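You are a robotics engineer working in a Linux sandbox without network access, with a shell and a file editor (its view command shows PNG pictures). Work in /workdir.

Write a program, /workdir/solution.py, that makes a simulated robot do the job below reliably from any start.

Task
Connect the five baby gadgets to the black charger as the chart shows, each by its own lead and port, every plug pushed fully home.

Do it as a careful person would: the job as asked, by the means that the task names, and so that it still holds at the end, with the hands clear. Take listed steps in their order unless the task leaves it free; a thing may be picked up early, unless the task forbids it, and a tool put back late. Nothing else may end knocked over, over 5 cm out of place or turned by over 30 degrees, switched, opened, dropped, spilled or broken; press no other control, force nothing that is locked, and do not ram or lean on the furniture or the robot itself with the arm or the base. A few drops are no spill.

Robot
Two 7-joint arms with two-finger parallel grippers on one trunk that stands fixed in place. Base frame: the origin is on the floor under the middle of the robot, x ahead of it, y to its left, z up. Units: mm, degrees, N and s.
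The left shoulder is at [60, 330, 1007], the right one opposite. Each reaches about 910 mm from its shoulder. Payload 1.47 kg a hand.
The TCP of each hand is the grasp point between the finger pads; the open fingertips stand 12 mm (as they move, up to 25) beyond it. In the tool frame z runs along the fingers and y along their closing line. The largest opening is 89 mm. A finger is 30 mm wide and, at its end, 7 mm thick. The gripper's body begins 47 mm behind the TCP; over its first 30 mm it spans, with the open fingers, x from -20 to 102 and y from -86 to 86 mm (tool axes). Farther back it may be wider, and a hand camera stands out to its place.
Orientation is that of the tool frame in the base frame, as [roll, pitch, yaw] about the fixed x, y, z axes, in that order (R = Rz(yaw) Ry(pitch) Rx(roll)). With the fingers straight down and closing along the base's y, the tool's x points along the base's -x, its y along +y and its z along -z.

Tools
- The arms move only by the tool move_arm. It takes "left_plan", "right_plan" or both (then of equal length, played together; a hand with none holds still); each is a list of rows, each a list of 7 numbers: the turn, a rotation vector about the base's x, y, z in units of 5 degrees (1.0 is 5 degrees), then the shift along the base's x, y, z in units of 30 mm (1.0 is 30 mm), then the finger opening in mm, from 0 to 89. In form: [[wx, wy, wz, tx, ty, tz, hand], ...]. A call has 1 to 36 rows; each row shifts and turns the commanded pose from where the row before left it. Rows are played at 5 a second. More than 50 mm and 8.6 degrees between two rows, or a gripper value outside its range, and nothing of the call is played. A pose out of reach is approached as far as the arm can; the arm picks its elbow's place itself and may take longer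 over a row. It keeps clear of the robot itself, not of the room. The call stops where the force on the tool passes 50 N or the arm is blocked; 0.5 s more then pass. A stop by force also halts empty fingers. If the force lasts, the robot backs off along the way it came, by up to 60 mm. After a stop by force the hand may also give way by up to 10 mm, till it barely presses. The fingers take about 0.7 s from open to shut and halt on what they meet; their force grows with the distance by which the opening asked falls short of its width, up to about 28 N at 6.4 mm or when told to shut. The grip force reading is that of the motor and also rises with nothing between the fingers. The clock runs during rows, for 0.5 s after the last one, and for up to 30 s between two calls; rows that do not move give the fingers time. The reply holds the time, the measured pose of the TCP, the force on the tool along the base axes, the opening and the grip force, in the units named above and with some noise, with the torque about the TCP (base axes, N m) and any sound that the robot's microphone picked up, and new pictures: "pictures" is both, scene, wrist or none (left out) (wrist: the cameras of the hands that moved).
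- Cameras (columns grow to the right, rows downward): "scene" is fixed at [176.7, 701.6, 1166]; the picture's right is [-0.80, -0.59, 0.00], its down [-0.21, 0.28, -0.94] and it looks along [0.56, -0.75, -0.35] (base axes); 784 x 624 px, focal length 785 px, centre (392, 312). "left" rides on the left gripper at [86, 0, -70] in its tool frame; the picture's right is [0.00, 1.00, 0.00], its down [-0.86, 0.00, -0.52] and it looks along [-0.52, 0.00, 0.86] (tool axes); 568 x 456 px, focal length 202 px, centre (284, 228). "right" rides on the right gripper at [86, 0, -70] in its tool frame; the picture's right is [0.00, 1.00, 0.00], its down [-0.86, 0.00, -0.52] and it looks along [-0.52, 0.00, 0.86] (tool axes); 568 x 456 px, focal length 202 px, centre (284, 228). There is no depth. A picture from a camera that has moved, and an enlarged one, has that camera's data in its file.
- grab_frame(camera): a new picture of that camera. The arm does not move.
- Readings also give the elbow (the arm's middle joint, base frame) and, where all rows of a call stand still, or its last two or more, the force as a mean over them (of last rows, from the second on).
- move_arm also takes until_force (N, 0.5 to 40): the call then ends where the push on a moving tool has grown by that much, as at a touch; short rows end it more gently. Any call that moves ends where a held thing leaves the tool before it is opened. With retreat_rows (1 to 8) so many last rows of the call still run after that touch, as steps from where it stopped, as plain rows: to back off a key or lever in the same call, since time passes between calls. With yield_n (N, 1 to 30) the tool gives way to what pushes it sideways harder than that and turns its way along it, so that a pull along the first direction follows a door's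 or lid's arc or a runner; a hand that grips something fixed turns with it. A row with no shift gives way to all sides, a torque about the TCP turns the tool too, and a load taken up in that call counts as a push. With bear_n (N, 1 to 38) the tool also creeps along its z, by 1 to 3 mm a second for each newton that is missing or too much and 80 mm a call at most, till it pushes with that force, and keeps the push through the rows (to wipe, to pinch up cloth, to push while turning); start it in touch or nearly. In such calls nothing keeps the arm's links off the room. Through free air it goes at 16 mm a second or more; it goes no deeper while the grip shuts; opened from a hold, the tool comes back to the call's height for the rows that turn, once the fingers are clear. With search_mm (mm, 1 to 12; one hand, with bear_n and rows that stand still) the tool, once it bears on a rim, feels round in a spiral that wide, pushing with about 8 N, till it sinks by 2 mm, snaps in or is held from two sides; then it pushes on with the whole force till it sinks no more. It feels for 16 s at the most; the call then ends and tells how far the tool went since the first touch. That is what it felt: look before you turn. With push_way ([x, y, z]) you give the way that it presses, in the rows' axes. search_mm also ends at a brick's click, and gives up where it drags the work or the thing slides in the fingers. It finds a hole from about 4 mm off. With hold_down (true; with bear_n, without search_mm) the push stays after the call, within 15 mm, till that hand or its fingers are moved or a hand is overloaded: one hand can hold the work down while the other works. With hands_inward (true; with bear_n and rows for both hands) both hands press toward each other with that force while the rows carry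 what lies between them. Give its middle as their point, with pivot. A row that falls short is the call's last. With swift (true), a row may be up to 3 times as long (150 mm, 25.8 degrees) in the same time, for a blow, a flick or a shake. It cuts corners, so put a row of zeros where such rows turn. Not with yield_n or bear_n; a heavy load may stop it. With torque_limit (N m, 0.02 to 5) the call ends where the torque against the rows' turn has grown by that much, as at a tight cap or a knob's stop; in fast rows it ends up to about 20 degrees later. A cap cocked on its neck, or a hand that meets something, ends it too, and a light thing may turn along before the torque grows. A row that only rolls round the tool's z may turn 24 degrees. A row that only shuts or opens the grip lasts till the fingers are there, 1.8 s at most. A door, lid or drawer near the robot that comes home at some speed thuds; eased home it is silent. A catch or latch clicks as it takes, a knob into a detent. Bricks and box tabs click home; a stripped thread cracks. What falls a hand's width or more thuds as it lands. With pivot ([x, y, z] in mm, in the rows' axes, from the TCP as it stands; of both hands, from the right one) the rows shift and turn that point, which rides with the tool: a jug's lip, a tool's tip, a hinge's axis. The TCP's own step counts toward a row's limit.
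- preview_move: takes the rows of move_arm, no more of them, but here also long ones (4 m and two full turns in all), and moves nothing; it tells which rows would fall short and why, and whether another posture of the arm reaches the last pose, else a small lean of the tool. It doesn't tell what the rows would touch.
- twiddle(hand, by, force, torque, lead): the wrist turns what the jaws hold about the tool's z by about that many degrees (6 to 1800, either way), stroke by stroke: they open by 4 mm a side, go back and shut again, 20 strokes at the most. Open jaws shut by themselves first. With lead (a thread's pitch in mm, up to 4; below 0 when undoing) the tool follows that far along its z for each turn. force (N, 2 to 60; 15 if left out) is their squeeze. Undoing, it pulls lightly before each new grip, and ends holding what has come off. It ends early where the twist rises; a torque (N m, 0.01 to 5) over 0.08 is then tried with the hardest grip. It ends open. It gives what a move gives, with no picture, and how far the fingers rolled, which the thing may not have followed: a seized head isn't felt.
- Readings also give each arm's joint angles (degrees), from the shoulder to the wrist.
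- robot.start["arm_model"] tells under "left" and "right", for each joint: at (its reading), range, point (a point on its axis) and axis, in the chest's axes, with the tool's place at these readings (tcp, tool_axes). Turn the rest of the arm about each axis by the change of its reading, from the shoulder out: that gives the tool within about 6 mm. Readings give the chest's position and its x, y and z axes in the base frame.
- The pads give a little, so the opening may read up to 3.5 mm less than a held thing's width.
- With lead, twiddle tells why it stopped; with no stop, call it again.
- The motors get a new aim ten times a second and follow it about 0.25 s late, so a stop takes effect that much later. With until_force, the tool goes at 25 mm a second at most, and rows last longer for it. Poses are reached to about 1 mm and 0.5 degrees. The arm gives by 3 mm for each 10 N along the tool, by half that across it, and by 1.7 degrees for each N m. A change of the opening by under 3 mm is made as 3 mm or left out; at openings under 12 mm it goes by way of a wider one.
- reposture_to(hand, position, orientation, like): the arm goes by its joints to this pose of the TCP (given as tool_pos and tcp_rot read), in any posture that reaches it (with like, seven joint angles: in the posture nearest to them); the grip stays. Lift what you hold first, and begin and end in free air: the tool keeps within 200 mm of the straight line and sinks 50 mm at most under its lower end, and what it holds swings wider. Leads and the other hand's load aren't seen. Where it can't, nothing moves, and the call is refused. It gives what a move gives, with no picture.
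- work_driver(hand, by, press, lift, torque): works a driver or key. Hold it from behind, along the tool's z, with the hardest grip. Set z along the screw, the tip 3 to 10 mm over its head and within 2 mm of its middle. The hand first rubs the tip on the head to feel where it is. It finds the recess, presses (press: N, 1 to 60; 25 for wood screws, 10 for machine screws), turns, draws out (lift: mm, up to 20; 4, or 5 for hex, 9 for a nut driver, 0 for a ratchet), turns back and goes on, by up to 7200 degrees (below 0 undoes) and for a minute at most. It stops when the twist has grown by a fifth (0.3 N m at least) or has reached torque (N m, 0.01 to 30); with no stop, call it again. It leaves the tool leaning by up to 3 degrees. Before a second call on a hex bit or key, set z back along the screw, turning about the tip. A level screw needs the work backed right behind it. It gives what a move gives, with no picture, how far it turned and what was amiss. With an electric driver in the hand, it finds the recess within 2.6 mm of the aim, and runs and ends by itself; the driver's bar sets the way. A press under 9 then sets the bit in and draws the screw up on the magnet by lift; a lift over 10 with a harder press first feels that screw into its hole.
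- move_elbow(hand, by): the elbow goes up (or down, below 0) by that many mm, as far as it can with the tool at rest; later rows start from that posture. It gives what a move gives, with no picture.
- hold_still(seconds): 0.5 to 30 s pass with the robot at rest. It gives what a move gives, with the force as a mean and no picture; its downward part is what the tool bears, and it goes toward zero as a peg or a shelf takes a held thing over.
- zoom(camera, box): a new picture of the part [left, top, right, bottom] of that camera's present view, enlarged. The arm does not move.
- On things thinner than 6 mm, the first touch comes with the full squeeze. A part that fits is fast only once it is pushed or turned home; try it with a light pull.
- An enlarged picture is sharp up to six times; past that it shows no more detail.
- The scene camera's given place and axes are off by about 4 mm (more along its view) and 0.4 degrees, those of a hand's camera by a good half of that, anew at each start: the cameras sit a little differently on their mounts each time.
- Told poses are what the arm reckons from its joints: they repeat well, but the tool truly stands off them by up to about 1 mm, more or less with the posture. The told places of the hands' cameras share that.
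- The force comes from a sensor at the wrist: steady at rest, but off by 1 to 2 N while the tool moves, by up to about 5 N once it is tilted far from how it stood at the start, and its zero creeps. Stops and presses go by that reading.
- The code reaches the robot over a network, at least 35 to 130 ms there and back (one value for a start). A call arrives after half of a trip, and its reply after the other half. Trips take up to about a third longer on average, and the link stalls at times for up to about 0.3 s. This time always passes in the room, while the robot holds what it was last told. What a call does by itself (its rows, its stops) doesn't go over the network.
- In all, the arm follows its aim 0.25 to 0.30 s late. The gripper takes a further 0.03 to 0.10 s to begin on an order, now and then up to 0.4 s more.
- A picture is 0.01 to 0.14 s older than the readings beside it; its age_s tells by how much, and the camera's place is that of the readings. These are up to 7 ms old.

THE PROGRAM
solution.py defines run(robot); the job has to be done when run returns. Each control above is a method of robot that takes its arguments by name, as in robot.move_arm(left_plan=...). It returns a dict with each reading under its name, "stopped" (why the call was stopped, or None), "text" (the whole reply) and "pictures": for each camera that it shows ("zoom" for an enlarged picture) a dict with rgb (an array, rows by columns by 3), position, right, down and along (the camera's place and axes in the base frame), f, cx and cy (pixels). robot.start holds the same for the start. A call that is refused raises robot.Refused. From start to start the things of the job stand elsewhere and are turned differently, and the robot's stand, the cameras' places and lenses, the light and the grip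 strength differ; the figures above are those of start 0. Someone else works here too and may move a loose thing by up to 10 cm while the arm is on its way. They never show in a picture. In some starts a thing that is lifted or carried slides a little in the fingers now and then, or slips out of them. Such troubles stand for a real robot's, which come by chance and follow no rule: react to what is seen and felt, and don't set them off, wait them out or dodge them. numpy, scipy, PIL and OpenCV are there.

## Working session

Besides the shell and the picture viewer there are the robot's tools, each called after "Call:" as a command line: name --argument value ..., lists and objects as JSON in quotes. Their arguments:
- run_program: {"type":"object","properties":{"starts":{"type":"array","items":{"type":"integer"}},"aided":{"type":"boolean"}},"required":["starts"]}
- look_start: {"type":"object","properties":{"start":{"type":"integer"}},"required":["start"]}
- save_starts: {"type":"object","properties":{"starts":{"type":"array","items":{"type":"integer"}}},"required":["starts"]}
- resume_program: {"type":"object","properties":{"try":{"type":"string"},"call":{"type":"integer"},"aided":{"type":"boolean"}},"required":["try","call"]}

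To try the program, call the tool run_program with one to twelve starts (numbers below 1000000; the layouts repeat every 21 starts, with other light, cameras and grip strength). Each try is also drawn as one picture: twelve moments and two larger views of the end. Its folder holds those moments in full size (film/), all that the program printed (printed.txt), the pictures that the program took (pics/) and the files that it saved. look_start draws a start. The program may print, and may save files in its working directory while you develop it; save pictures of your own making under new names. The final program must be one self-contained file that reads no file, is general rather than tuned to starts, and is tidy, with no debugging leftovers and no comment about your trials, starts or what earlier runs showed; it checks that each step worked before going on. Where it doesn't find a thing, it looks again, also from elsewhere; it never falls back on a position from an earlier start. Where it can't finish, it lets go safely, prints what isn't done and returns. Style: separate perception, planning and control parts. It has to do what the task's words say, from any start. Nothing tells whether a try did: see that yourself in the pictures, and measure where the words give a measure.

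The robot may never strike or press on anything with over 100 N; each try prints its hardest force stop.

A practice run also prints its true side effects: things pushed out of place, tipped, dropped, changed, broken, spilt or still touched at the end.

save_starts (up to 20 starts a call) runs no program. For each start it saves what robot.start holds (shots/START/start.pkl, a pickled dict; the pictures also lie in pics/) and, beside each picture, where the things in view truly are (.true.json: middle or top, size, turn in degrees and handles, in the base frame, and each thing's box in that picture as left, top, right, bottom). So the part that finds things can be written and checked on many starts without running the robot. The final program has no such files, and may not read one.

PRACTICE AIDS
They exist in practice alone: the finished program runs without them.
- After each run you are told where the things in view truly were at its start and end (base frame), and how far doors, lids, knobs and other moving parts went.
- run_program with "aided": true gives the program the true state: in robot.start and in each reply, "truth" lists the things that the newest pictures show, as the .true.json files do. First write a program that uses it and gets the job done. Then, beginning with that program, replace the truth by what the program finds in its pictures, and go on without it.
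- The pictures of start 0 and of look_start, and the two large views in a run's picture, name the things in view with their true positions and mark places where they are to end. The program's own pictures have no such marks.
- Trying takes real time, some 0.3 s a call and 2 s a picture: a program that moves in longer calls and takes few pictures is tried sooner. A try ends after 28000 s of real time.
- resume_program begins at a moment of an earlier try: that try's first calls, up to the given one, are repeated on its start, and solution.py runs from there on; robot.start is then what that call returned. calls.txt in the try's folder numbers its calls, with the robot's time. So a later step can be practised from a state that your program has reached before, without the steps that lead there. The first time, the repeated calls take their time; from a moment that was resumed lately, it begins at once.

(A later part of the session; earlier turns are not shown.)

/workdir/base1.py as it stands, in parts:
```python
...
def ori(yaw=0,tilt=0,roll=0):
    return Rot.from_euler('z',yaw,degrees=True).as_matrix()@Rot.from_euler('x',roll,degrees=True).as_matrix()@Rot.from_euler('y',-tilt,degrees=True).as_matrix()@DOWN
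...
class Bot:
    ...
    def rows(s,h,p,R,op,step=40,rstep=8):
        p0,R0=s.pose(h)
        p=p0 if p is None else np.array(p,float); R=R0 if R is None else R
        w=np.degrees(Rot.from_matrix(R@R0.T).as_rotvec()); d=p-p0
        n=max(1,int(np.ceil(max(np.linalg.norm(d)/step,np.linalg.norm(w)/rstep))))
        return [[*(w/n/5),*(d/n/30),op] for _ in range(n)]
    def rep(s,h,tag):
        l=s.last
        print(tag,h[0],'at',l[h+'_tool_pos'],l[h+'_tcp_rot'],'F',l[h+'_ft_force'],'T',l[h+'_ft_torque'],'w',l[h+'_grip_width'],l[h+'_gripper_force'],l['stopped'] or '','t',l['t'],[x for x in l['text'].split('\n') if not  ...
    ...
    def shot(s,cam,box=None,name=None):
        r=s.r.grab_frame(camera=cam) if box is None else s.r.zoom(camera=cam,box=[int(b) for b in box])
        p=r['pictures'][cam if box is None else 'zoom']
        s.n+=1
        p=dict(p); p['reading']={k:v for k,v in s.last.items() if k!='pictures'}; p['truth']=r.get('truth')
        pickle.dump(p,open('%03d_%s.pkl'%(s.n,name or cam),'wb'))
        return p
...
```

```bash
cd /workdir; df -h . | tail -1; cat base1.py > solution.py; cat >> solution.py <<'E'
def both(b,tl,tr,op):
    rl=b.rows('left',*tl,op); rr=b.rows('right',*tr,op); n=max(len(rl),len(rr))
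    f=lambda r:[[*(np.array(r[0][:6])*len(r)/n),op]]*n+[[0]*6+[op]]
    b.last=b.r.move_arm(left_plan=f(rl),right_plan=f(rr)); b.rep('left','');b.rep('right','')
    b.open={'left':op,'right':op}
def run(robot):
    b=Bot(robot); H=('left','right')
    both(b,([440,230,930],ori(0)),([440,-230,930],ori(0)),89)
    for h in H: b.shot(h,[160,190,408,389],h+'cal89')
    both(b,([440,230,930],ori(0)),([440,-230,930],ori(0)),20)
    for h in H: b.shot(h,[227,235,341,326],h+'cal20')
    both(b,([620,230,960],ori(0,-8)),([620,-230,960],ori(0,-8)),89)
    for h in H: b.shot(h,None,h+'survey')
    for y in (390,260,130):
        both(b,([550,y,900],ori(0,30)),([550,y-480,900],ori(0,30)),89)
        for h in H: b.shot(h,[142,57,426,285],h+'row')
    both(b,([570,90,1080],ori(0,50)),([450,-400,950],ori(0,10)),89)
    b.shot('left',None,'chartfull'); b.shot('left',[142,57,426,285],'chart')
E
```

```text
/dev/vda        252G  1.8G   80G   3% /
```

Call:
run_program --starts '[2,4,5,7,8,13,14,18]' --aided true

```text
start 2: the program ran to its end; ended at 15 s after 21 calls; force stops 0; side effects: none; picture: runs/009_start2/film.png
truly, at the start (base frame, mm): yellow lead middle [616.0, 186.0, 743.0]; large yellow plug middle [627.0, 39.0, 746.0], turned -174.0 degrees; small yellow plug middle [596.0, 331.0, 746.0], turned 14.0 degrees; blue lead middle [595.0, 48.0, 743.0]; large blue plug middle [599.0, -165.0, 746.0], turned -180.0 degrees; small blue plug middle [594.0, 260.0, 746.0], turned -5.0 degrees; green lead middle [567.0, -90.0, 743.0]; large green plug middle [571.0, 122.0, 746.0], turned -1.0 degrees; small green plug middle [563.0, -302.0, 746.0], turned 179.0 degrees; red lead middle [625.0, -236.0, 743.0]; large red plug middle [627.0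, -88.0, 746.0], turned -1.0 degrees; small red plug middle [623.0, -383.0, 746.0], turned 179.0 degrees; purple lead middle [542.0, -157.0, 743.0]; large purple plug middle [529.0, 65.0, 746.0], turned 3.0 degrees; small purple plug middle [554.0, -378.0, 746.0], turned -177.0 degrees; sound machine middle [722.0, 200.0, 781.0], turned -94.0 degrees
truly, at the end (base frame, mm): yellow lead middle [616.0, 186.0, 743.0]; large yellow plug middle [627.0, 39.0, 746.0], turned -174.0 degrees; small yellow plug middle [596.0, 331.0, 746.0], turned 14.0 degrees; blue lead middle [595.0, 48.0, 743.0]; large blue plug middle [599.0, -165.0, 746.0], turned -180.0 degrees; small blue plug middle [594.0, 260.0, 746.0], turned -5.0 degrees; green lead middle [567.0, -90.0, 743.0]; large green plug middle [571.0, 122.0, 746.0], turned -1.0 degrees; small green plug middle [563.0, -302.0, 746.0], turned 179.0 degrees; red lead middle [625.0, -236.0, 743.0]; large red plug middle [627.0, -88.0, 746.0], turned -1.0 degrees; small red plug middle [623.0, -383.0, 746.0], turned 179.0 degrees; purple lead middle [542.0, -157.0, 743.0]; large purple plug middle [529.0, 65.0, 746.0], turned 3.0 degrees; small purple plug middle [554.0, -378.0, 746.0], turned -177.0 degrees; milk pump middle [726.0, -355.0, 779.0], turned -90.0 degrees
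 l at [439.4, 229.9, 930.0] [180.0, 0.0, -180.0] F [-0.1, -0.5, 0.4] T [0.07, -0.02, 0.01] w 88.8 0.0  t 1.6 
 r at [439.8, -229.9, 930.5] [180.0, 0.0, -180.0] F [-0.1, -0.4, 0.0] T [0.06, -0.02, -0.01] w 88.8 0.0  t 1.6 
 l at [440.6, 230.4, 929.6] [180.0, 0.0, 179.9] F [-0.3, -0.2, 0.2] T [0.04, -0.04, 0.0] w 19.5 0.0  t 3.3 
 r at [439.9, -229.8, 929.3] [180.0, 0.1, -180.0] F [-0.2, -0.3, -0.2] T [0.05, -0.03, -0.01] w 19.5 0.0  t 3.3 
 l at [619.8, 229.6, 960.8] [-179.9, -7.9, 179.8] F [0.0, -0.1, 0.3] T [0.02, -0.01, -0.01] w 88.3 0.1  t 5.3 
 r at [620.3, -230.0, 959.9] [-179.9, -7.9, -180.0] F [0.1, -0.5, 0.2] T [0.07, 0.02, -0.04] w 88.3 0.2  t 5.3 
 l at [549.9, 390.2, 899.3] [-179.9, 29.8, -179.7] F [0.0, 0.0, 0.4] T [0.03, 0.07, 0.04] w 88.3 0.0  t 8.1 
 r at [549.2, -90.1, 900.5] [179.9, 29.7, 179.8] F [0.4, -0.4, 0.2] T [0.06, 0.06, 0.11] w 88.3 0.1  t 8.1 
 l at [550.1, 261.0, 900.7] [179.8, 30.3, 179.9] F [-0.1, -0.2, 0.1] T [0.06, 0.04, 0.05] w 88.3 0.0  t 10.6 
 r at [549.9, -218.6, 899.3] [-179.9, 30.2, -179.7] F [0.1, -0.3, -0.3] T [0.06, 0.0, 0.11] w 88.3 0.1  t 10.6 
 l at [550.3, 129.8, 899.5] [180.0, 29.8, 179.9] F [-0.2, 0.1, -0.2] T [0.01, -0.02, 0.01] w 88.3 0.1  t 13.0 
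 r at [550.2, -326.9, 900.3] [-179.4, 29.9, 179.7] F [0.5, -0.7, -0.2] T [0.11, 0.05, 0.14] w 88.3 0.1  t 13.0 
 l at [553.8, 120.8, 935.3] [179.9, 33.8, 179.9] F [-0.2, 0.2, 0.2] T [0.0, 0.02, 0.02] w 88.3 0.1  t 14.7 
 r at [550.2, -327.0, 900.3] [-179.4, 29.9, 179.6] F [0.6, -0.6, -0.1] T [0.1, 0.06, 0.13] w 88.3 0.0  t 14.7

start 4: the program ran to its end; ended at 14 s after 21 calls; force stops 0; side effects: none; picture: runs/009_start4/film.png
truly, at the start (base frame, mm): yellow lead middle [635.0, 171.0, 743.0]; large yellow plug middle [644.0, 24.0, 746.0], turned -176.0 degrees; small yellow plug middle [626.0, 317.0, 746.0], turned 4.0 degrees; blue lead middle [607.0, -26.0, 743.0]; large blue plug middle [596.0, -238.0, 746.0], turned 177.0 degrees; small blue plug middle [618.0, 187.0, 746.0], turned -3.0 degrees; green lead middle [541.0, -39.0, 743.0]; large green plug middle [526.0, 173.0, 746.0], turned 5.0 degrees; small green plug middle [552.0, -250.0, 746.0], turned -177.0 degrees; red lead middle [636.0, -190.0, 743.0]; large red plug middle [642.0, -43.0, 746.0], turned -2.0 degrees; small red plug middle [630.0, -338.0, 746.0], turned 178.0 degrees; purple lead middle [534.0, -204.0, 743.0]; large purple plug middle [525.0, 19.0, 746.0], turned 3.0 degrees; small purple plug middle [541.0, -425.0, 746.0], turned -178.0 degrees; sound machine middle [726.0, 202.0, 781.0], turned -90.0 degrees
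truly, at the end (base frame, mm): yellow lead middle [635.0, 171.0, 743.0]; large yellow plug middle [644.0, 24.0, 746.0], turned -176.0 degrees; small yellow plug middle [626.0, 317.0, 746.0], turned 4.0 degrees; blue lead middle [607.0, -26.0, 743.0]; large blue plug middle [596.0, -238.0, 746.0], turned 177.0 degrees; small blue plug middle [618.0, 187.0, 746.0], turned -3.0 degrees; green lead middle [541.0, -39.0, 743.0]; large green plug middle [526.0, 173.0, 746.0], turned 5.0 degrees; small green plug middle [552.0, -250.0, 746.0], turned -177.0 degrees; red lead middle [636.0, -190.0, 743.0]; large red plug middle [642.0, -43.0, 746.0], turned -2.0 degrees; small red plug middle [630.0, -338.0, 746.0], turned 178.0 degrees; purple lead middle [534.0, -204.0, 743.0]; large purple plug middle [525.0, 19.0, 746.0], turned 3.0 degrees; small purple plug middle [541.0, -425.0, 746.0], turned -178.0 degrees; milk pump middle [712.0, -355.0, 779.0], turned -94.0 degrees
 l at [439.9, 229.9, 929.8] [179.9, -0.1, 179.9] F [0.2, 0.3, 0.1] T [-0.04, 0.04, 0.0] w 88.8 0.1  t 2.0 
 r at [440.0, -230.3, 930.0] [180.0, 0.0, -180.0] F [0.3, -0.1, 0.1] T [0.03, 0.04, -0.01] w 88.8 0.1  t 2.0 
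 l at [440.0, 229.7, 930.1] [179.9, 0.0, 179.9] F [0.2, 0.3, 0.1] T [-0.05, 0.03, 0.0] w 20.0 0.1  t 3.7 
 r at [440.2, -230.1, 929.7] [180.0, 0.0, -180.0] F [0.3, 0.0, -0.2] T [0.0, 0.05, -0.01] w 19.6 0.1  t 3.7 
 l at [620.1, 230.5, 960.3] [-179.7, -7.9, -179.7] F [0.6, 0.0, 0.1] T [0.01, 0.08, 0.0] w 88.8 0.0  t 5.8 
 r at [620.7, -229.7, 960.2] [179.9, -7.8, -179.8] F [0.1, -0.1, 0.3] T [0.02, 0.02, -0.01] w 88.8 0.1  t 5.8 
 l at [550.1, 389.6, 899.7] [179.8, 29.9, 179.9] F [0.1, 0.0, 0.3] T [-0.01, 0.03, 0.01] w 88.8 0.0  t 8.6 
 r at [549.3, -90.3, 900.1] [180.0, 29.9, -179.9] F [-0.4, 0.4, -0.4] T [-0.06, -0.09, -0.04] w 88.8 0.0  t 8.6 
 l at [549.8, 259.8, 900.5] [180.0, 30.2, -180.0] F [0.1, 0.1, -0.2] T [-0.02, -0.01, 0.0] w 88.8 0.1  t 10.4 
 r at [550.2, -220.2, 900.5] [180.0, 29.9, 179.7] F [-0.5, 0.5, -0.7] T [-0.06, -0.1, -0.05] w 88.8 0.0  t 10.4 
 l at [550.3, 130.0, 899.5] [180.0, 30.2, -179.9] F [-0.1, -0.1, 0.1] T [0.01, -0.02, 0.0] w 88.8 0.1  t 12.3 
 r at [550.2, -349.7, 899.8] [180.0, 29.9, 179.9] F [-0.7, 0.4, -0.5] T [-0.04, -0.12, -0.03] w 88.8 0.1  t 12.3 
 l at [570.0, 90.6, 1080.7] [-179.9, 49.8, 179.9] F [0.0, 0.2, -0.1] T [-0.03, -0.03, -0.02] w 88.8 0.1  t 14.2 
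 r at [449.2, -400.9, 950.2] [179.8, 10.0, -179.9] F [0.1, -0.2, -0.4] T [0.04, 0.01, 0.01] w 88.8 0.0  t 14.2

start 5: the program ran to its end; ended at 14 s after 21 calls; force stops 0; side effects: none; picture: runs/009_start5/film.png
truly, at the start (base frame, mm): yellow lead middle [600.0, 171.0, 743.0]; large yellow plug middle [645.0, 31.0, 746.0], turned -167.0 degrees; small yellow plug middle [553.0, 310.0, 746.0], turned 16.0 degrees; blue lead middle [597.0, 150.0, 745.0]; large blue plug middle [577.0, -61.0, 746.0], turned 175.0 degrees; small blue plug middle [615.0, 362.0, 746.0], turned -2.0 degrees; green lead middle [588.0, 53.0, 746.0]; large green plug middle [597.0, 265.0, 749.0], turned 62.0 degrees; small green plug middle [579.0, -158.0, 747.0], turned 89.0 degrees; red lead middle [601.0, -158.0, 743.0]; large red plug middle [639.0, -17.0, 746.0], turned -23.0 degrees; small red plug middle [581.0, -304.0, 746.0], turned 173.0 degrees; purple lead middle [519.0, -93.0, 743.0]; large purple plug middle [528.0, 129.0, 746.0], turned -2.0 degrees; small purple plug middle [509.0, -314.0, 746.0], turned 178.0 degrees; milk warmer middle [726.0, -84.0, 806.0], turned -90.0 degrees
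truly, at the end (base frame, mm): yellow lead middle [600.0, 171.0, 743.0]; large yellow plug middle [645.0, 31.0, 746.0], turned -167.0 degrees; small yellow plug middle [553.0, 310.0, 746.0], turned 16.0 degrees; blue lead middle [597.0, 150.0, 745.0]; large blue plug middle [577.0, -61.0, 746.0], turned 175.0 degrees; small blue plug middle [615.0, 362.0, 746.0], turned -2.0 degrees; green lead middle [588.0, 53.0, 746.0]; large green plug middle [597.0, 265.0, 749.0], turned 62.0 degrees; small green plug middle [579.0, -158.0, 747.0], turned 89.0 degrees; red lead middle [601.0, -158.0, 743.0]; large red plug middle [639.0, -17.0, 746.0], turned -23.0 degrees; small red plug middle [581.0, -304.0, 746.0], turned 173.0 degrees; purple lead middle [519.0, -93.0, 743.0]; large purple plug middle [528.0, 129.0, 746.0], turned -2.0 degrees; small purple plug middle [509.0, -314.0, 746.0], turned 178.0 degrees; milk pump middle [714.0, -303.0, 779.0], turned -84.0 degrees
 l at [439.8, 230.4, 929.6] [-180.0, -0.1, -180.0] F [0.0, -0.2, 0.3] T [0.03, 0.0, 0.0] w 88.8 0.0  t 1.6 
 r at [439.4, -230.2, 929.9] [-180.0, 0.0, -180.0] F [-0.2, -0.1, 0.1] T [0.02, -0.03, 0.0] w 88.8 0.0  t 1.6 
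 l at [440.3, 229.3, 930.4] [-180.0, 0.0, -180.0] F [0.1, 0.1, 0.1] T [-0.02, 0.01, -0.01] w 19.9 0.1  t 3.2 
 r at [440.0, -230.0, 930.1] [-180.0, 0.0, -179.9] F [0.1, -0.1, -0.1] T [0.01, 0.0, 0.0] w 19.6 0.0  t 3.2 
 l at [619.8, 230.1, 959.8] [-179.9, -7.8, 179.8] F [0.0, -0.4, 0.3] T [0.06, 0.0, -0.01] w 88.8 0.0  t 5.2 
 r at [620.8, -230.0, 960.2] [180.0, -7.9, -180.0] F [-0.1, 0.0, 0.4] T [0.01, -0.01, 0.0] w 88.5 0.0  t 5.2 
 l at [549.9, 389.2, 900.0] [179.9, 29.9, -179.9] F [0.2, 0.5, 0.5] T [-0.07, 0.04, -0.04] w 88.8 0.1  t 7.8 
 r at [549.3, -90.1, 900.1] [179.9, 29.9, 179.9] F [0.8, 0.5, 0.0] T [-0.08, 0.1, -0.03] w 88.5 0.0  t 7.8 
 l at [549.8, 261.0, 899.8] [-179.8, 30.1, -179.8] F [0.1, 0.5, 0.5] T [-0.07, 0.04, -0.04] w 88.8 0.1  t 9.7 
 r at [550.4, -219.8, 900.6] [179.9, 29.9, 179.9] F [0.2, 0.4, -0.4] T [-0.07, -0.02, -0.02] w 88.5 0.1  t 9.7 
 l at [549.3, 129.7, 899.9] [-179.8, 30.1, -179.8] F [0.1, 1.0, 0.7] T [-0.13, 0.06, -0.08] w 88.8 0.0  t 11.7 
 r at [549.6, -350.7, 899.0] [-179.8, 30.1, -179.8] F [0.4, 0.2, 0.1] T [-0.05, 0.03, -0.01] w 88.5 0.1  t 11.7 
 l at [570.8, 90.0, 1081.2] [179.4, 49.7, 179.4] F [0.4, 1.0, 0.7] T [-0.09, 0.11, -0.12] w 88.8 0.0  t 13.5 
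 r at [450.3, -399.9, 950.5] [-179.8, 10.1, 180.0] F [0.3, 0.2, -0.4] T [-0.04, 0.03, -0.01] w 88.5 0.1  t 13.5

start 7: the program ran to its end; ended at 14 s after 21 calls; force stops 0; side effects: none; picture: runs/009_start7/film.png
truly, at the start (base frame, mm): yellow lead middle [665.0, 198.0, 743.0]; large yellow plug middle [679.0, 51.0, 746.0], turned -175.0 degrees; small yellow plug middle [652.0, 343.0, 746.0], turned 5.0 degrees; blue lead middle [643.0, 63.0, 743.0]; large blue plug middle [660.0, -149.0, 746.0], turned -175.0 degrees; small blue plug middle [627.0, 275.0, 746.0], turned 5.0 degrees; green lead middle [589.0, -50.0, 743.0]; large green plug middle [564.0, 161.0, 746.0], turned 7.0 degrees; small green plug middle [613.0, -260.0, 746.0], turned -173.0 degrees; red lead middle [684.0, -192.0, 743.0]; large red plug middle [687.0, -44.0, 746.0], turned -1.0 degrees; small red plug middle [681.0, -340.0, 746.0], turned 179.0 degrees; purple lead middle [593.0, -193.0, 743.0]; large purple plug middle [560.0, 27.0, 746.0], turned 9.0 degrees; small purple plug middle [626.0, -412.0, 746.0], turned -171.0 degrees; sound machine middle [760.0, 194.0, 781.0], turned -85.0 degrees
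truly, at the end (base frame, mm): yellow lead middle [665.0, 198.0, 743.0]; large yellow plug middle [679.0, 51.0, 746.0], turned -175.0 degrees; small yellow plug middle [652.0, 343.0, 746.0], turned 5.0 degrees; blue lead middle [643.0, 63.0, 743.0]; large blue plug middle [660.0, -149.0, 746.0], turned -175.0 degrees; small blue plug middle [627.0, 275.0, 746.0], turned 5.0 degrees; green lead middle [589.0, -50.0, 743.0]; large green plug middle [564.0, 161.0, 746.0], turned 7.0 degrees; small green plug middle [613.0, -260.0, 746.0], turned -173.0 degrees; red lead middle [684.0, -192.0, 743.0]; large red plug middle [687.0, -44.0, 746.0], turned -1.0 degrees; small red plug middle [681.0, -340.0, 746.0], turned 179.0 degrees; purple lead middle [593.0, -193.0, 743.0]; large purple plug middle [560.0, 27.0, 746.0], turned 9.0 degrees; small purple plug middle [626.0, -412.0, 746.0], turned -171.0 degrees; milk pump middle [771.0, -357.0, 779.0], turned -92.0 degrees
 l at [440.0, 229.8, 930.0] [-180.0, 0.0, -180.0] F [0.1, -0.1, 0.0] T [0.02, 0.0, -0.01] w 88.7 0.0  t 1.8 
 r at [439.7, -230.3, 929.8] [180.0, 0.0, 180.0] F [-0.1, -0.4, -0.4] T [0.04, -0.02, 0.0] w 88.7 0.1  t 1.8 
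 l at [440.1, 229.7, 930.0] [-180.0, 0.0, -180.0] F [0.0, -0.2, 0.1] T [0.04, 0.0, -0.01] w 19.6 0.0  t 3.7 
 r at [440.7, -229.6, 930.3] [180.0, 0.1, 179.9] F [-0.2, -0.1, -0.2] T [0.01, -0.03, 0.0] w 20.0 0.1  t 3.7 
 l at [620.5, 230.5, 960.1] [179.9, -7.9, -179.9] F [0.7, -0.3, -0.7] T [0.03, 0.11, -0.02] w 88.7 0.1  t 5.8 
 r at [620.4, -230.3, 959.6] [179.9, -8.3, 179.9] F [-0.3, -0.4, -0.4] T [0.06, -0.03, -0.02] w 88.7 0.2  t 5.8 
 l at [549.2, 390.2, 900.0] [179.7, 29.9, 179.9] F [-0.9, 0.9, -0.2] T [-0.09, -0.12, -0.06] w 88.7 0.0  t 8.9 
 r at [549.1, -89.0, 900.4] [-179.6, 30.3, -179.5] F [0.5, 1.2, 0.4] T [-0.17, 0.08, -0.09] w 88.7 0.0  t 8.9 
 l at [550.4, 259.9, 900.1] [-179.7, 30.2, 179.9] F [-0.5, 0.4, 0.0] T [-0.06, -0.06, -0.04] w 88.7 0.1  t 10.9 
 r at [550.3, -220.8, 899.4] [-180.0, 29.9, 179.9] F [0.5, 0.9, 0.4] T [-0.12, 0.09, -0.07] w 88.7 0.1  t 10.9 
 l at [549.9, 129.6, 899.8] [179.7, 29.7, 180.0] F [-0.5, 0.2, -0.1] T [-0.03, -0.07, -0.02] w 88.7 0.1  t 12.8 
 r at [549.6, -327.4, 899.8] [-179.3, 29.9, 179.9] F [0.3, 0.7, 0.7] T [-0.11, 0.1, -0.06] w 88.7 0.1  t 12.8 
 l at [554.1, 121.5, 936.6] [-179.9, 33.9, 179.9] F [-0.8, 0.6, 0.0] T [-0.08, -0.1, -0.07] w 88.7 0.1  t 13.9 
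 r at [547.8, -328.1, 900.7] [-179.1, 29.6, 179.7] F [0.3, 1.0, 0.6] T [-0.14, 0.09, -0.08] w 88.7 0.0  t 13.9

start 8: the program ran to its end; ended at 15 s after 21 calls; force stops 0; side effects: none; picture: runs/009_start8/film.png
truly, at the start (base frame, mm): yellow lead middle [629.0, 159.0, 743.0]; large yellow plug middle [624.0, 11.0, 746.0], turned 178.0 degrees; small yellow plug middle [633.0, 305.0, 746.0], turned -2.0 degrees; blue lead middle [583.0, 26.0, 743.0]; large blue plug middle [600.0, -185.0, 746.0], turned -170.0 degrees; small blue plug middle [582.0, 239.0, 746.0], turned 2.0 degrees; green lead middle [599.0, -75.0, 743.0]; large green plug middle [619.0, 136.0, 746.0], turned -5.0 degrees; small green plug middle [581.0, -286.0, 746.0], turned 179.0 degrees; red lead middle [617.0, -212.0, 743.0]; large red plug middle [624.0, -64.0, 746.0], turned -3.0 degrees; small red plug middle [609.0, -359.0, 746.0], turned 177.0 degrees; purple lead middle [524.0, -110.0, 743.0]; large purple plug middle [523.0, 112.0, 746.0], turned 0.0 degrees; small purple plug middle [525.0, -331.0, 746.0], turned -180.0 degrees; stroller fan middle [715.0, -242.0, 820.0], turned -88.0 degrees
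truly, at the end (base frame, mm): yellow lead middle [629.0, 159.0, 743.0]; large yellow plug middle [624.0, 11.0, 746.0], turned 178.0 degrees; small yellow plug middle [633.0, 305.0, 746.0], turned -2.0 degrees; blue lead middle [583.0, 26.0, 743.0]; large blue plug middle [600.0, -185.0, 746.0], turned -170.0 degrees; small blue plug middle [582.0, 239.0, 746.0], turned 2.0 degrees; green lead middle [599.0, -75.0, 743.0]; large green plug middle [619.0, 136.0, 746.0], turned -5.0 degrees; small green plug middle [581.0, -286.0, 746.0], turned 179.0 degrees; red lead middle [617.0, -212.0, 743.0]; large red plug middle [624.0, -64.0, 746.0], turned -3.0 degrees; small red plug middle [609.0, -359.0, 746.0], turned 177.0 degrees; purple lead middle [524.0, -110.0, 743.0]; small purple plug middle [525.0, -331.0, 746.0], turned -180.0 degrees; milk pump middle [713.0, -357.0, 779.0], turned -76.0 degrees; five-port charger middle [718.0, 28.0, 777.0], turned -92.0 degrees
 l at [439.6, 230.6, 929.6] [-180.0, 0.0, -179.9] F [0.2, 0.1, 0.0] T [-0.03, 0.04, 0.0] w 88.8 0.1  t 3.2 
 r at [439.7, -230.0, 930.2] [180.0, 0.0, 179.9] F [-0.4, -0.3, -0.1] T [0.05, -0.06, 0.0] w 88.8 0.0  t 3.2 
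 l at [440.3, 229.7, 930.5] [180.0, 0.0, 179.9] F [-0.1, -0.2, 0.0] T [0.03, -0.01, 0.01] w 19.6 0.0  t 4.9 
 r at [439.8, -230.1, 930.3] [180.0, 0.0, 179.9] F [-0.4, -0.5, 0.2] T [0.08, -0.05, -0.01] w 20.0 0.1  t 4.9 
 l at [619.9, 230.5, 959.6] [-179.8, -8.3, 179.8] F [-0.1, 0.1, -0.1] T [-0.02, -0.03, 0.01] w 88.8 0.1  t 6.9 
 r at [620.5, -229.8, 959.3] [179.9, -8.1, -179.7] F [-0.5, 0.5, 0.5] T [-0.06, -0.08, 0.0] w 88.4 0.1  t 6.9 
 l at [549.4, 390.3, 900.0] [-179.9, 30.3, -179.7] F [0.2, 0.1, -0.1] T [0.0, 0.03, 0.0] w 88.8 0.1  t 8.8 
 r at [549.1, -90.1, 900.0] [180.0, 30.0, 179.9] F [-0.4, -0.3, -0.3] T [0.05, -0.08, 0.01] w 88.4 0.0  t 8.8 
 l at [550.4, 258.7, 900.5] [179.6, 29.8, -180.0] F [0.0, 0.1, 0.0] T [0.01, 0.02, 0.0] w 88.8 0.1  t 10.6 
 r at [550.5, -220.1, 900.0] [179.9, 29.9, 179.9] F [0.1, -0.5, 0.3] T [0.07, 0.04, 0.03] w 88.4 0.1  t 10.6 
 l at [550.5, 130.4, 900.0] [-179.7, 30.1, 180.0] F [0.1, 0.3, 0.2] T [-0.02, 0.03, -0.02] w 88.8 0.1  t 12.4 
 r at [549.3, -350.3, 899.1] [179.9, 29.9, 179.8] F [-0.2, -0.5, 0.2] T [0.06, 0.0, 0.03] w 88.4 0.2  t 12.4 
 l at [569.2, 90.2, 1080.8] [-179.9, 49.9, 179.9] F [0.0, 0.2, 0.2] T [-0.01, 0.03, 0.0] w 88.8 0.0  t 14.4 
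 r at [449.9, -399.5, 950.7] [-179.7, 10.2, -179.9] F [-0.2, -0.2, 0.1] T [0.04, -0.02, 0.0] w 88.4 0.0  t 14.4

start 13: the program ran to its end; ended at 14 s after 21 calls; force stops 0; side effects: none; picture: runs/009_start13/film.png
truly, at the start (base frame, mm): yellow lead middle [578.0, 171.0, 743.0]; large yellow plug middle [605.0, 26.0, 749.0], turned -168.0 degrees; small yellow plug middle [556.0, 315.0, 746.0], turned 5.0 degrees; blue lead middle [605.0, 16.0, 743.0]; large blue plug middle [600.0, -196.0, 746.0], turned 179.0 degrees; small blue plug middle [611.0, 229.0, 746.0], turned -1.0 degrees; green lead middle [576.0, -73.0, 744.0]; large green plug middle [619.0, 134.0, 747.0], turned -19.0 degrees; small green plug middle [557.0, -283.0, 746.0], turned 176.0 degrees; red lead middle [619.0, -225.0, 743.0]; large red plug middle [637.0, -78.0, 746.0], turned -7.0 degrees; small red plug middle [602.0, -372.0, 746.0], turned 173.0 degrees; purple lead middle [515.0, -133.0, 743.0]; large purple plug middle [516.0, 89.0, 746.0], turned 0.0 degrees; small purple plug middle [514.0, -355.0, 746.0], turned 180.0 degrees; milk warmer middle [712.0, -138.0, 806.0], turned -86.0 degrees
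truly, at the end (base frame, mm): yellow lead middle [578.0, 171.0, 743.0]; large yellow plug middle [605.0, 26.0, 749.0], turned -168.0 degrees; small yellow plug middle [556.0, 315.0, 746.0], turned 5.0 degrees; blue lead middle [605.0, 16.0, 743.0]; large blue plug middle [600.0, -196.0, 746.0], turned 179.0 degrees; small blue plug middle [611.0, 229.0, 746.0], turned -1.0 degrees; green lead middle [576.0, -73.0, 744.0]; large green plug middle [619.0, 134.0, 747.0], turned -19.0 degrees; small green plug middle [557.0, -283.0, 746.0], turned 176.0 degrees; red lead middle [619.0, -225.0, 743.0]; large red plug middle [637.0, -78.0, 746.0], turned -7.0 degrees; small red plug middle [602.0, -372.0, 746.0], turned 173.0 degrees; purple lead middle [515.0, -133.0, 743.0]; large purple plug middle [516.0, 89.0, 746.0], turned 0.0 degrees; small purple plug middle [514.0, -355.0, 746.0], turned 180.0 degrees; milk pump middle [717.0, -351.0, 779.0], turned -89.0 degrees
 l at [440.0, 230.0, 929.6] [-180.0, -0.1, -180.0] F [0.0, 0.0, -0.1] T [-0.01, 0.01, 0.0] w 88.8 0.0  t 2.0 
 r at [440.0, -230.4, 930.0] [179.9, 0.1, 180.0] F [-0.3, 0.4, 0.2] T [-0.06, -0.05, 0.0] w 88.8 0.1  t 2.0 
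 l at [439.9, 230.4, 930.1] [-180.0, 0.0, -180.0] F [-0.2, 0.0, -0.1] T [0.0, -0.04, 0.0] w 19.7 0.1  t 3.4 
 r at [439.1, -229.4, 930.4] [179.9, 0.1, 180.0] F [-0.5, 0.3, 0.4] T [-0.05, -0.08, 0.0] w 19.9 0.2  t 3.4 
 l at [619.8, 229.7, 960.0] [180.0, -7.8, 179.9] F [-0.2, 0.2, -0.1] T [-0.02, -0.03, -0.01] w 88.3 0.1  t 5.7 
 r at [620.4, -229.9, 959.5] [-179.8, -8.1, -179.8] F [-0.1, 0.4, -0.1] T [-0.06, 0.0, 0.01] w 88.3 0.2  t 5.7 
 l at [550.6, 389.9, 900.4] [-180.0, 29.8, 179.9] F [-0.2, -0.1, 0.2] T [0.0, -0.01, 0.0] w 88.3 0.0  t 8.7 
 r at [550.1, -90.6, 900.2] [179.8, 30.0, 179.9] F [0.2, -0.1, -0.3] T [0.0, 0.0, -0.01] w 88.3 0.0  t 8.7 
 l at [549.2, 260.0, 899.6] [-179.8, 30.0, -179.6] F [-0.2, 0.6, 0.1] T [-0.07, -0.01, -0.05] w 88.3 0.1  t 10.9 
 r at [550.2, -220.5, 899.8] [179.9, 30.0, 180.0] F [-0.1, 0.5, -0.5] T [-0.07, -0.07, -0.05] w 88.3 0.0  t 10.9 
 l at [550.1, 130.4, 900.7] [-179.8, 30.0, -179.9] F [-0.1, 0.1, 0.0] T [0.0, -0.02, -0.01] w 88.3 0.0  t 12.8 
 r at [550.1, -327.0, 899.0] [-179.4, 29.9, 179.9] F [-0.5, 0.1, -0.7] T [-0.04, -0.12, -0.03] w 88.3 0.1  t 12.8 
 l at [553.5, 122.5, 936.5] [-180.0, 34.1, 179.8] F [0.0, -0.1, -0.1] T [0.01, 0.0, 0.0] w 88.3 0.0  t 14.0 
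 r at [547.3, -327.9, 900.6] [-179.0, 29.5, -179.9] F [0.0, 0.1, -0.3] T [-0.03, -0.03, -0.02] w 88.3 0.1  t 14.0

start 14: the program ran to its end; ended at 15 s after 21 calls; force stops 0; side effects: none; picture: runs/009_start14/film.png
truly, at the start (base frame, mm): yellow lead middle [617.0, 323.0, 743.0]; large yellow plug middle [630.0, 176.0, 746.0], turned -175.0 degrees; small yellow plug middle [603.0, 469.0, 746.0], turned 5.0 degrees; blue lead middle [571.0, 141.0, 743.0]; large blue plug middle [589.0, -71.0, 748.0], turned -176.0 degrees; small blue plug middle [556.0, 353.0, 746.0], turned 4.0 degrees; green lead middle [562.0, 55.0, 743.0]; large green plug middle [533.0, 266.0, 746.0], turned 8.0 degrees; small green plug middle [589.0, -154.0, 746.0], turned -172.0 degrees; red lead middle [639.0, -132.0, 743.0]; large red plug middle [625.0, 14.0, 746.0], turned 6.0 degrees; small red plug middle [654.0, -279.0, 746.0], turned -174.0 degrees; purple lead middle [512.0, -49.0, 743.0]; large purple plug middle [517.0, 174.0, 746.0], turned -1.0 degrees; small purple plug middle [508.0, -270.0, 746.0], turned 179.0 degrees; stroller fan middle [688.0, -142.0, 820.0], turned -88.0 degrees
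truly, at the end (base frame, mm): yellow lead middle [617.0, 323.0, 743.0]; large yellow plug middle [630.0, 176.0, 746.0], turned -175.0 degrees; small yellow plug middle [603.0, 469.0, 746.0], turned 5.0 degrees; blue lead middle [571.0, 141.0, 743.0]; large blue plug middle [589.0, -71.0, 748.0], turned -176.0 degrees; green lead middle [562.0, 55.0, 743.0]; small green plug middle [589.0, -154.0, 746.0], turned -172.0 degrees; red lead middle [639.0, -132.0, 743.0]; large red plug middle [625.0, 14.0, 746.0], turned 6.0 degrees; small red plug middle [654.0, -279.0, 746.0], turned -174.0 degrees; purple lead middle [512.0, -49.0, 743.0]; small purple plug middle [508.0, -270.0, 746.0], turned 179.0 degrees; milk warmer middle [703.0, -32.0, 806.0], turned -94.0 degrees; five-port charger middle [718.0, 133.0, 777.0], turned -90.0 degrees; milk pump middle [726.0, -255.0, 779.0], turned -90.0 degrees; stroller fan middle [688.0, -142.0, 820.0], turned -88.0 degrees
 l at [440.0, 230.2, 929.6] [-180.0, 0.1, -180.0] F [0.1, -0.3, 0.1] T [0.04, 0.0, 0.0] w 88.8 0.1  t 2.0 
 r at [439.4, -230.2, 929.6] [-180.0, 0.0, 179.9] F [0.2, 0.1, -0.1] T [-0.03, 0.03, 0.0] w 88.8 0.0  t 2.0 
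 l at [439.9, 230.1, 929.7] [-180.0, 0.1, -180.0] F [0.1, -0.1, 0.2] T [0.01, 0.02, 0.0] w 20.0 0.1  t 3.6 
 r at [441.0, -229.4, 930.9] [-180.0, 0.0, 179.9] F [0.2, 0.0, 0.0] T [0.0, 0.02, 0.0] w 19.6 0.1  t 3.6 
 l at [620.5, 229.8, 960.4] [180.0, -8.2, 180.0] F [0.0, -0.4, 0.4] T [0.05, 0.01, -0.02] w 88.8 0.0  t 5.7 
 r at [620.0, -230.5, 959.1] [179.8, -8.0, -179.7] F [-0.5, 0.0, 0.2] T [0.0, -0.08, 0.0] w 88.8 0.0  t 5.7 
 l at [548.9, 390.2, 900.0] [180.0, 29.9, -179.9] F [-0.5, 0.1, -0.2] T [-0.02, -0.05, 0.0] w 88.8 0.0  t 7.5 
 r at [549.3, -89.3, 900.2] [-179.9, 29.9, -179.8] F [1.6, -0.9, 0.8] T [0.11, 0.26, 0.06] w 88.8 0.1  t 7.5 
 l at [551.0, 260.4, 899.8] [180.0, 29.9, -179.9] F [0.2, 0.2, 0.2] T [-0.03, 0.06, -0.01] w 88.8 0.0  t 10.0 
 r at [550.9, -220.1, 899.8] [180.0, 30.0, 179.7] F [1.4, -0.8, 0.5] T [0.1, 0.24, 0.05] w 88.8 0.0  t 10.0 
 l at [550.0, 129.7, 900.8] [180.0, 29.9, -179.9] F [0.1, 0.1, 0.1] T [-0.04, 0.03, -0.01] w 88.8 0.0  t 12.8 
 r at [549.8, -350.5, 900.3] [179.9, 30.0, 179.8] F [1.3, -0.5, 0.6] T [0.06, 0.22, 0.04] w 88.8 0.1  t 12.8 
 l at [570.1, 90.0, 1080.0] [179.6, 50.1, 179.4] F [-0.1, 0.0, 0.0] T [-0.02, 0.02, 0.01] w 88.8 0.0  t 14.7 
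 r at [449.8, -400.6, 950.2] [179.9, 10.3, -179.9] F [0.6, -0.4, 0.2] T [0.05, 0.1, 0.01] w 88.8 0.0  t 14.7

start 18: the program ran to its end; ended at 14 s after 21 calls; force stops 0; side effects: none; picture: runs/009_start18/film.png
truly, at the start (base frame, mm): yellow lead middle [648.0, 229.0, 743.0]; large yellow plug middle [646.0, 81.0, 746.0], turned 179.0 degrees; small yellow plug middle [650.0, 375.0, 746.0], turned -1.0 degrees; blue lead middle [607.0, 45.0, 744.0]; large blue plug middle [574.0, -164.0, 746.0], turned 171.0 degrees; small blue plug middle [606.0, 255.0, 746.0], turned 11.0 degrees; green lead middle [596.0, -48.0, 743.0]; large green plug middle [576.0, 162.0, 746.0], turned -2.0 degrees; small green plug middle [598.0, -257.0, 746.0], turned 172.0 degrees; red lead middle [601.0, -213.0, 743.0]; large red plug middle [636.0, -70.0, 746.0], turned -13.0 degrees; small red plug middle [566.0, -357.0, 746.0], turned 166.0 degrees; purple lead middle [515.0, -133.0, 743.0]; large purple plug middle [512.0, 89.0, 746.0], turned 1.0 degrees; small purple plug middle [518.0, -355.0, 746.0], turned -179.0 degrees; stroller fan middle [703.0, -238.0, 820.0], turned -88.0 degrees
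truly, at the end (base frame, mm): yellow lead middle [648.0, 229.0, 743.0]; large yellow plug middle [646.0, 81.0, 746.0], turned 179.0 degrees; small yellow plug middle [650.0, 375.0, 746.0], turned -1.0 degrees; blue lead middle [607.0, 45.0, 744.0]; large blue plug middle [574.0, -164.0, 746.0], turned 171.0 degrees; small blue plug middle [606.0, 255.0, 746.0], turned 11.0 degrees; green lead middle [596.0, -48.0, 743.0]; large green plug middle [576.0, 162.0, 746.0], turned -2.0 degrees; small green plug middle [598.0, -257.0, 746.0], turned 172.0 degrees; red lead middle [601.0, -213.0, 743.0]; large red plug middle [636.0, -70.0, 746.0], turned -13.0 degrees; small red plug middle [566.0, -357.0, 746.0], turned 166.0 degrees; purple lead middle [515.0, -133.0, 743.0]; large purple plug middle [512.0, 89.0, 746.0], turned 1.0 degrees; small purple plug middle [518.0, -355.0, 746.0], turned -179.0 degrees; milk pump middle [717.0, -368.0, 779.0], turned -100.0 degrees
 l at [440.3, 230.5, 930.2] [180.0, -0.1, -179.9] F [-0.1, -0.1, 0.3] T [0.02, -0.03, 0.0] w 88.8 0.0  t 1.8 
 r at [439.6, -230.2, 929.8] [180.0, 0.0, 180.0] F [0.0, -0.1, 0.0] T [0.01, 0.0, 0.0] w 88.8 0.1  t 1.8 
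 l at [439.5, 229.8, 930.2] [180.0, 0.0, 180.0] F [-0.3, 0.2, -0.1] T [-0.04, -0.06, -0.01] w 20.0 0.0  t 3.0 
 r at [439.6, -230.2, 929.8] [180.0, 0.0, 180.0] F [-0.1, 0.0, 0.2] T [0.0, -0.01, 0.01] w 19.6 0.0  t 3.0 
 l at [620.6, 230.0, 959.2] [-179.7, -8.1, 179.9] F [0.0, -0.5, -0.5] T [0.06, 0.0, 0.0] w 88.8 0.1  t 5.1 
 r at [620.6, -229.7, 959.6] [-179.9, -7.8, -179.8] F [-0.2, -0.5, -0.2] T [0.06, -0.01, -0.01] w 88.4 0.0  t 5.1 
 l at [549.6, 389.5, 901.0] [179.6, 30.0, 179.9] F [-0.8, 2.1, 1.2] T [-0.23, 0.05, -0.12] w 88.8 0.1  t 8.0 
 r at [550.0, -90.4, 899.6] [179.7, 29.8, 179.9] F [0.4, 1.2, -0.1] T [-0.15, 0.03, -0.08] w 88.4 0.0  t 8.0 
 l at [550.4, 259.7, 899.8] [-179.8, 30.0, -179.9] F [-0.9, 1.5, 1.0] T [-0.14, 0.02, -0.09] w 88.8 0.0  t 9.8 
 r at [550.2, -220.0, 900.8] [-180.0, 30.2, 179.8] F [0.2, 1.4, 0.0] T [-0.18, 0.01, -0.09] w 88.4 0.1  t 9.8 
 l at [549.2, 129.9, 900.2] [-179.8, 30.0, -179.8] F [-0.6, 1.6, 1.2] T [-0.15, 0.08, -0.09] w 88.8 0.1  t 11.8 
 r at [549.0, -350.0, 899.7] [-179.7, 29.8, -179.8] F [0.4, 1.3, -0.2] T [-0.17, 0.02, -0.09] w 88.4 0.1  t 11.8 
 l at [570.6, 90.8, 1080.8] [179.5, 50.3, 179.4] F [-1.5, 2.8, 1.7] T [-0.2, 0.17, -0.28] w 88.8 0.0  t 13.8 
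 r at [450.1, -399.7, 950.8] [-180.0, 10.2, 179.9] F [0.1, 0.8, 0.0] T [-0.12, 0.01, -0.02] w 88.4 0.0  t 13.8
```

```bash
cd /workdir; ls runs
```

```text
003_start0
004_start0
005_start0
006_start0
007_start0
008_start0
009_start13
009_start14
009_start18
009_start2
009_start4
009_start5
009_start7
009_start8
```

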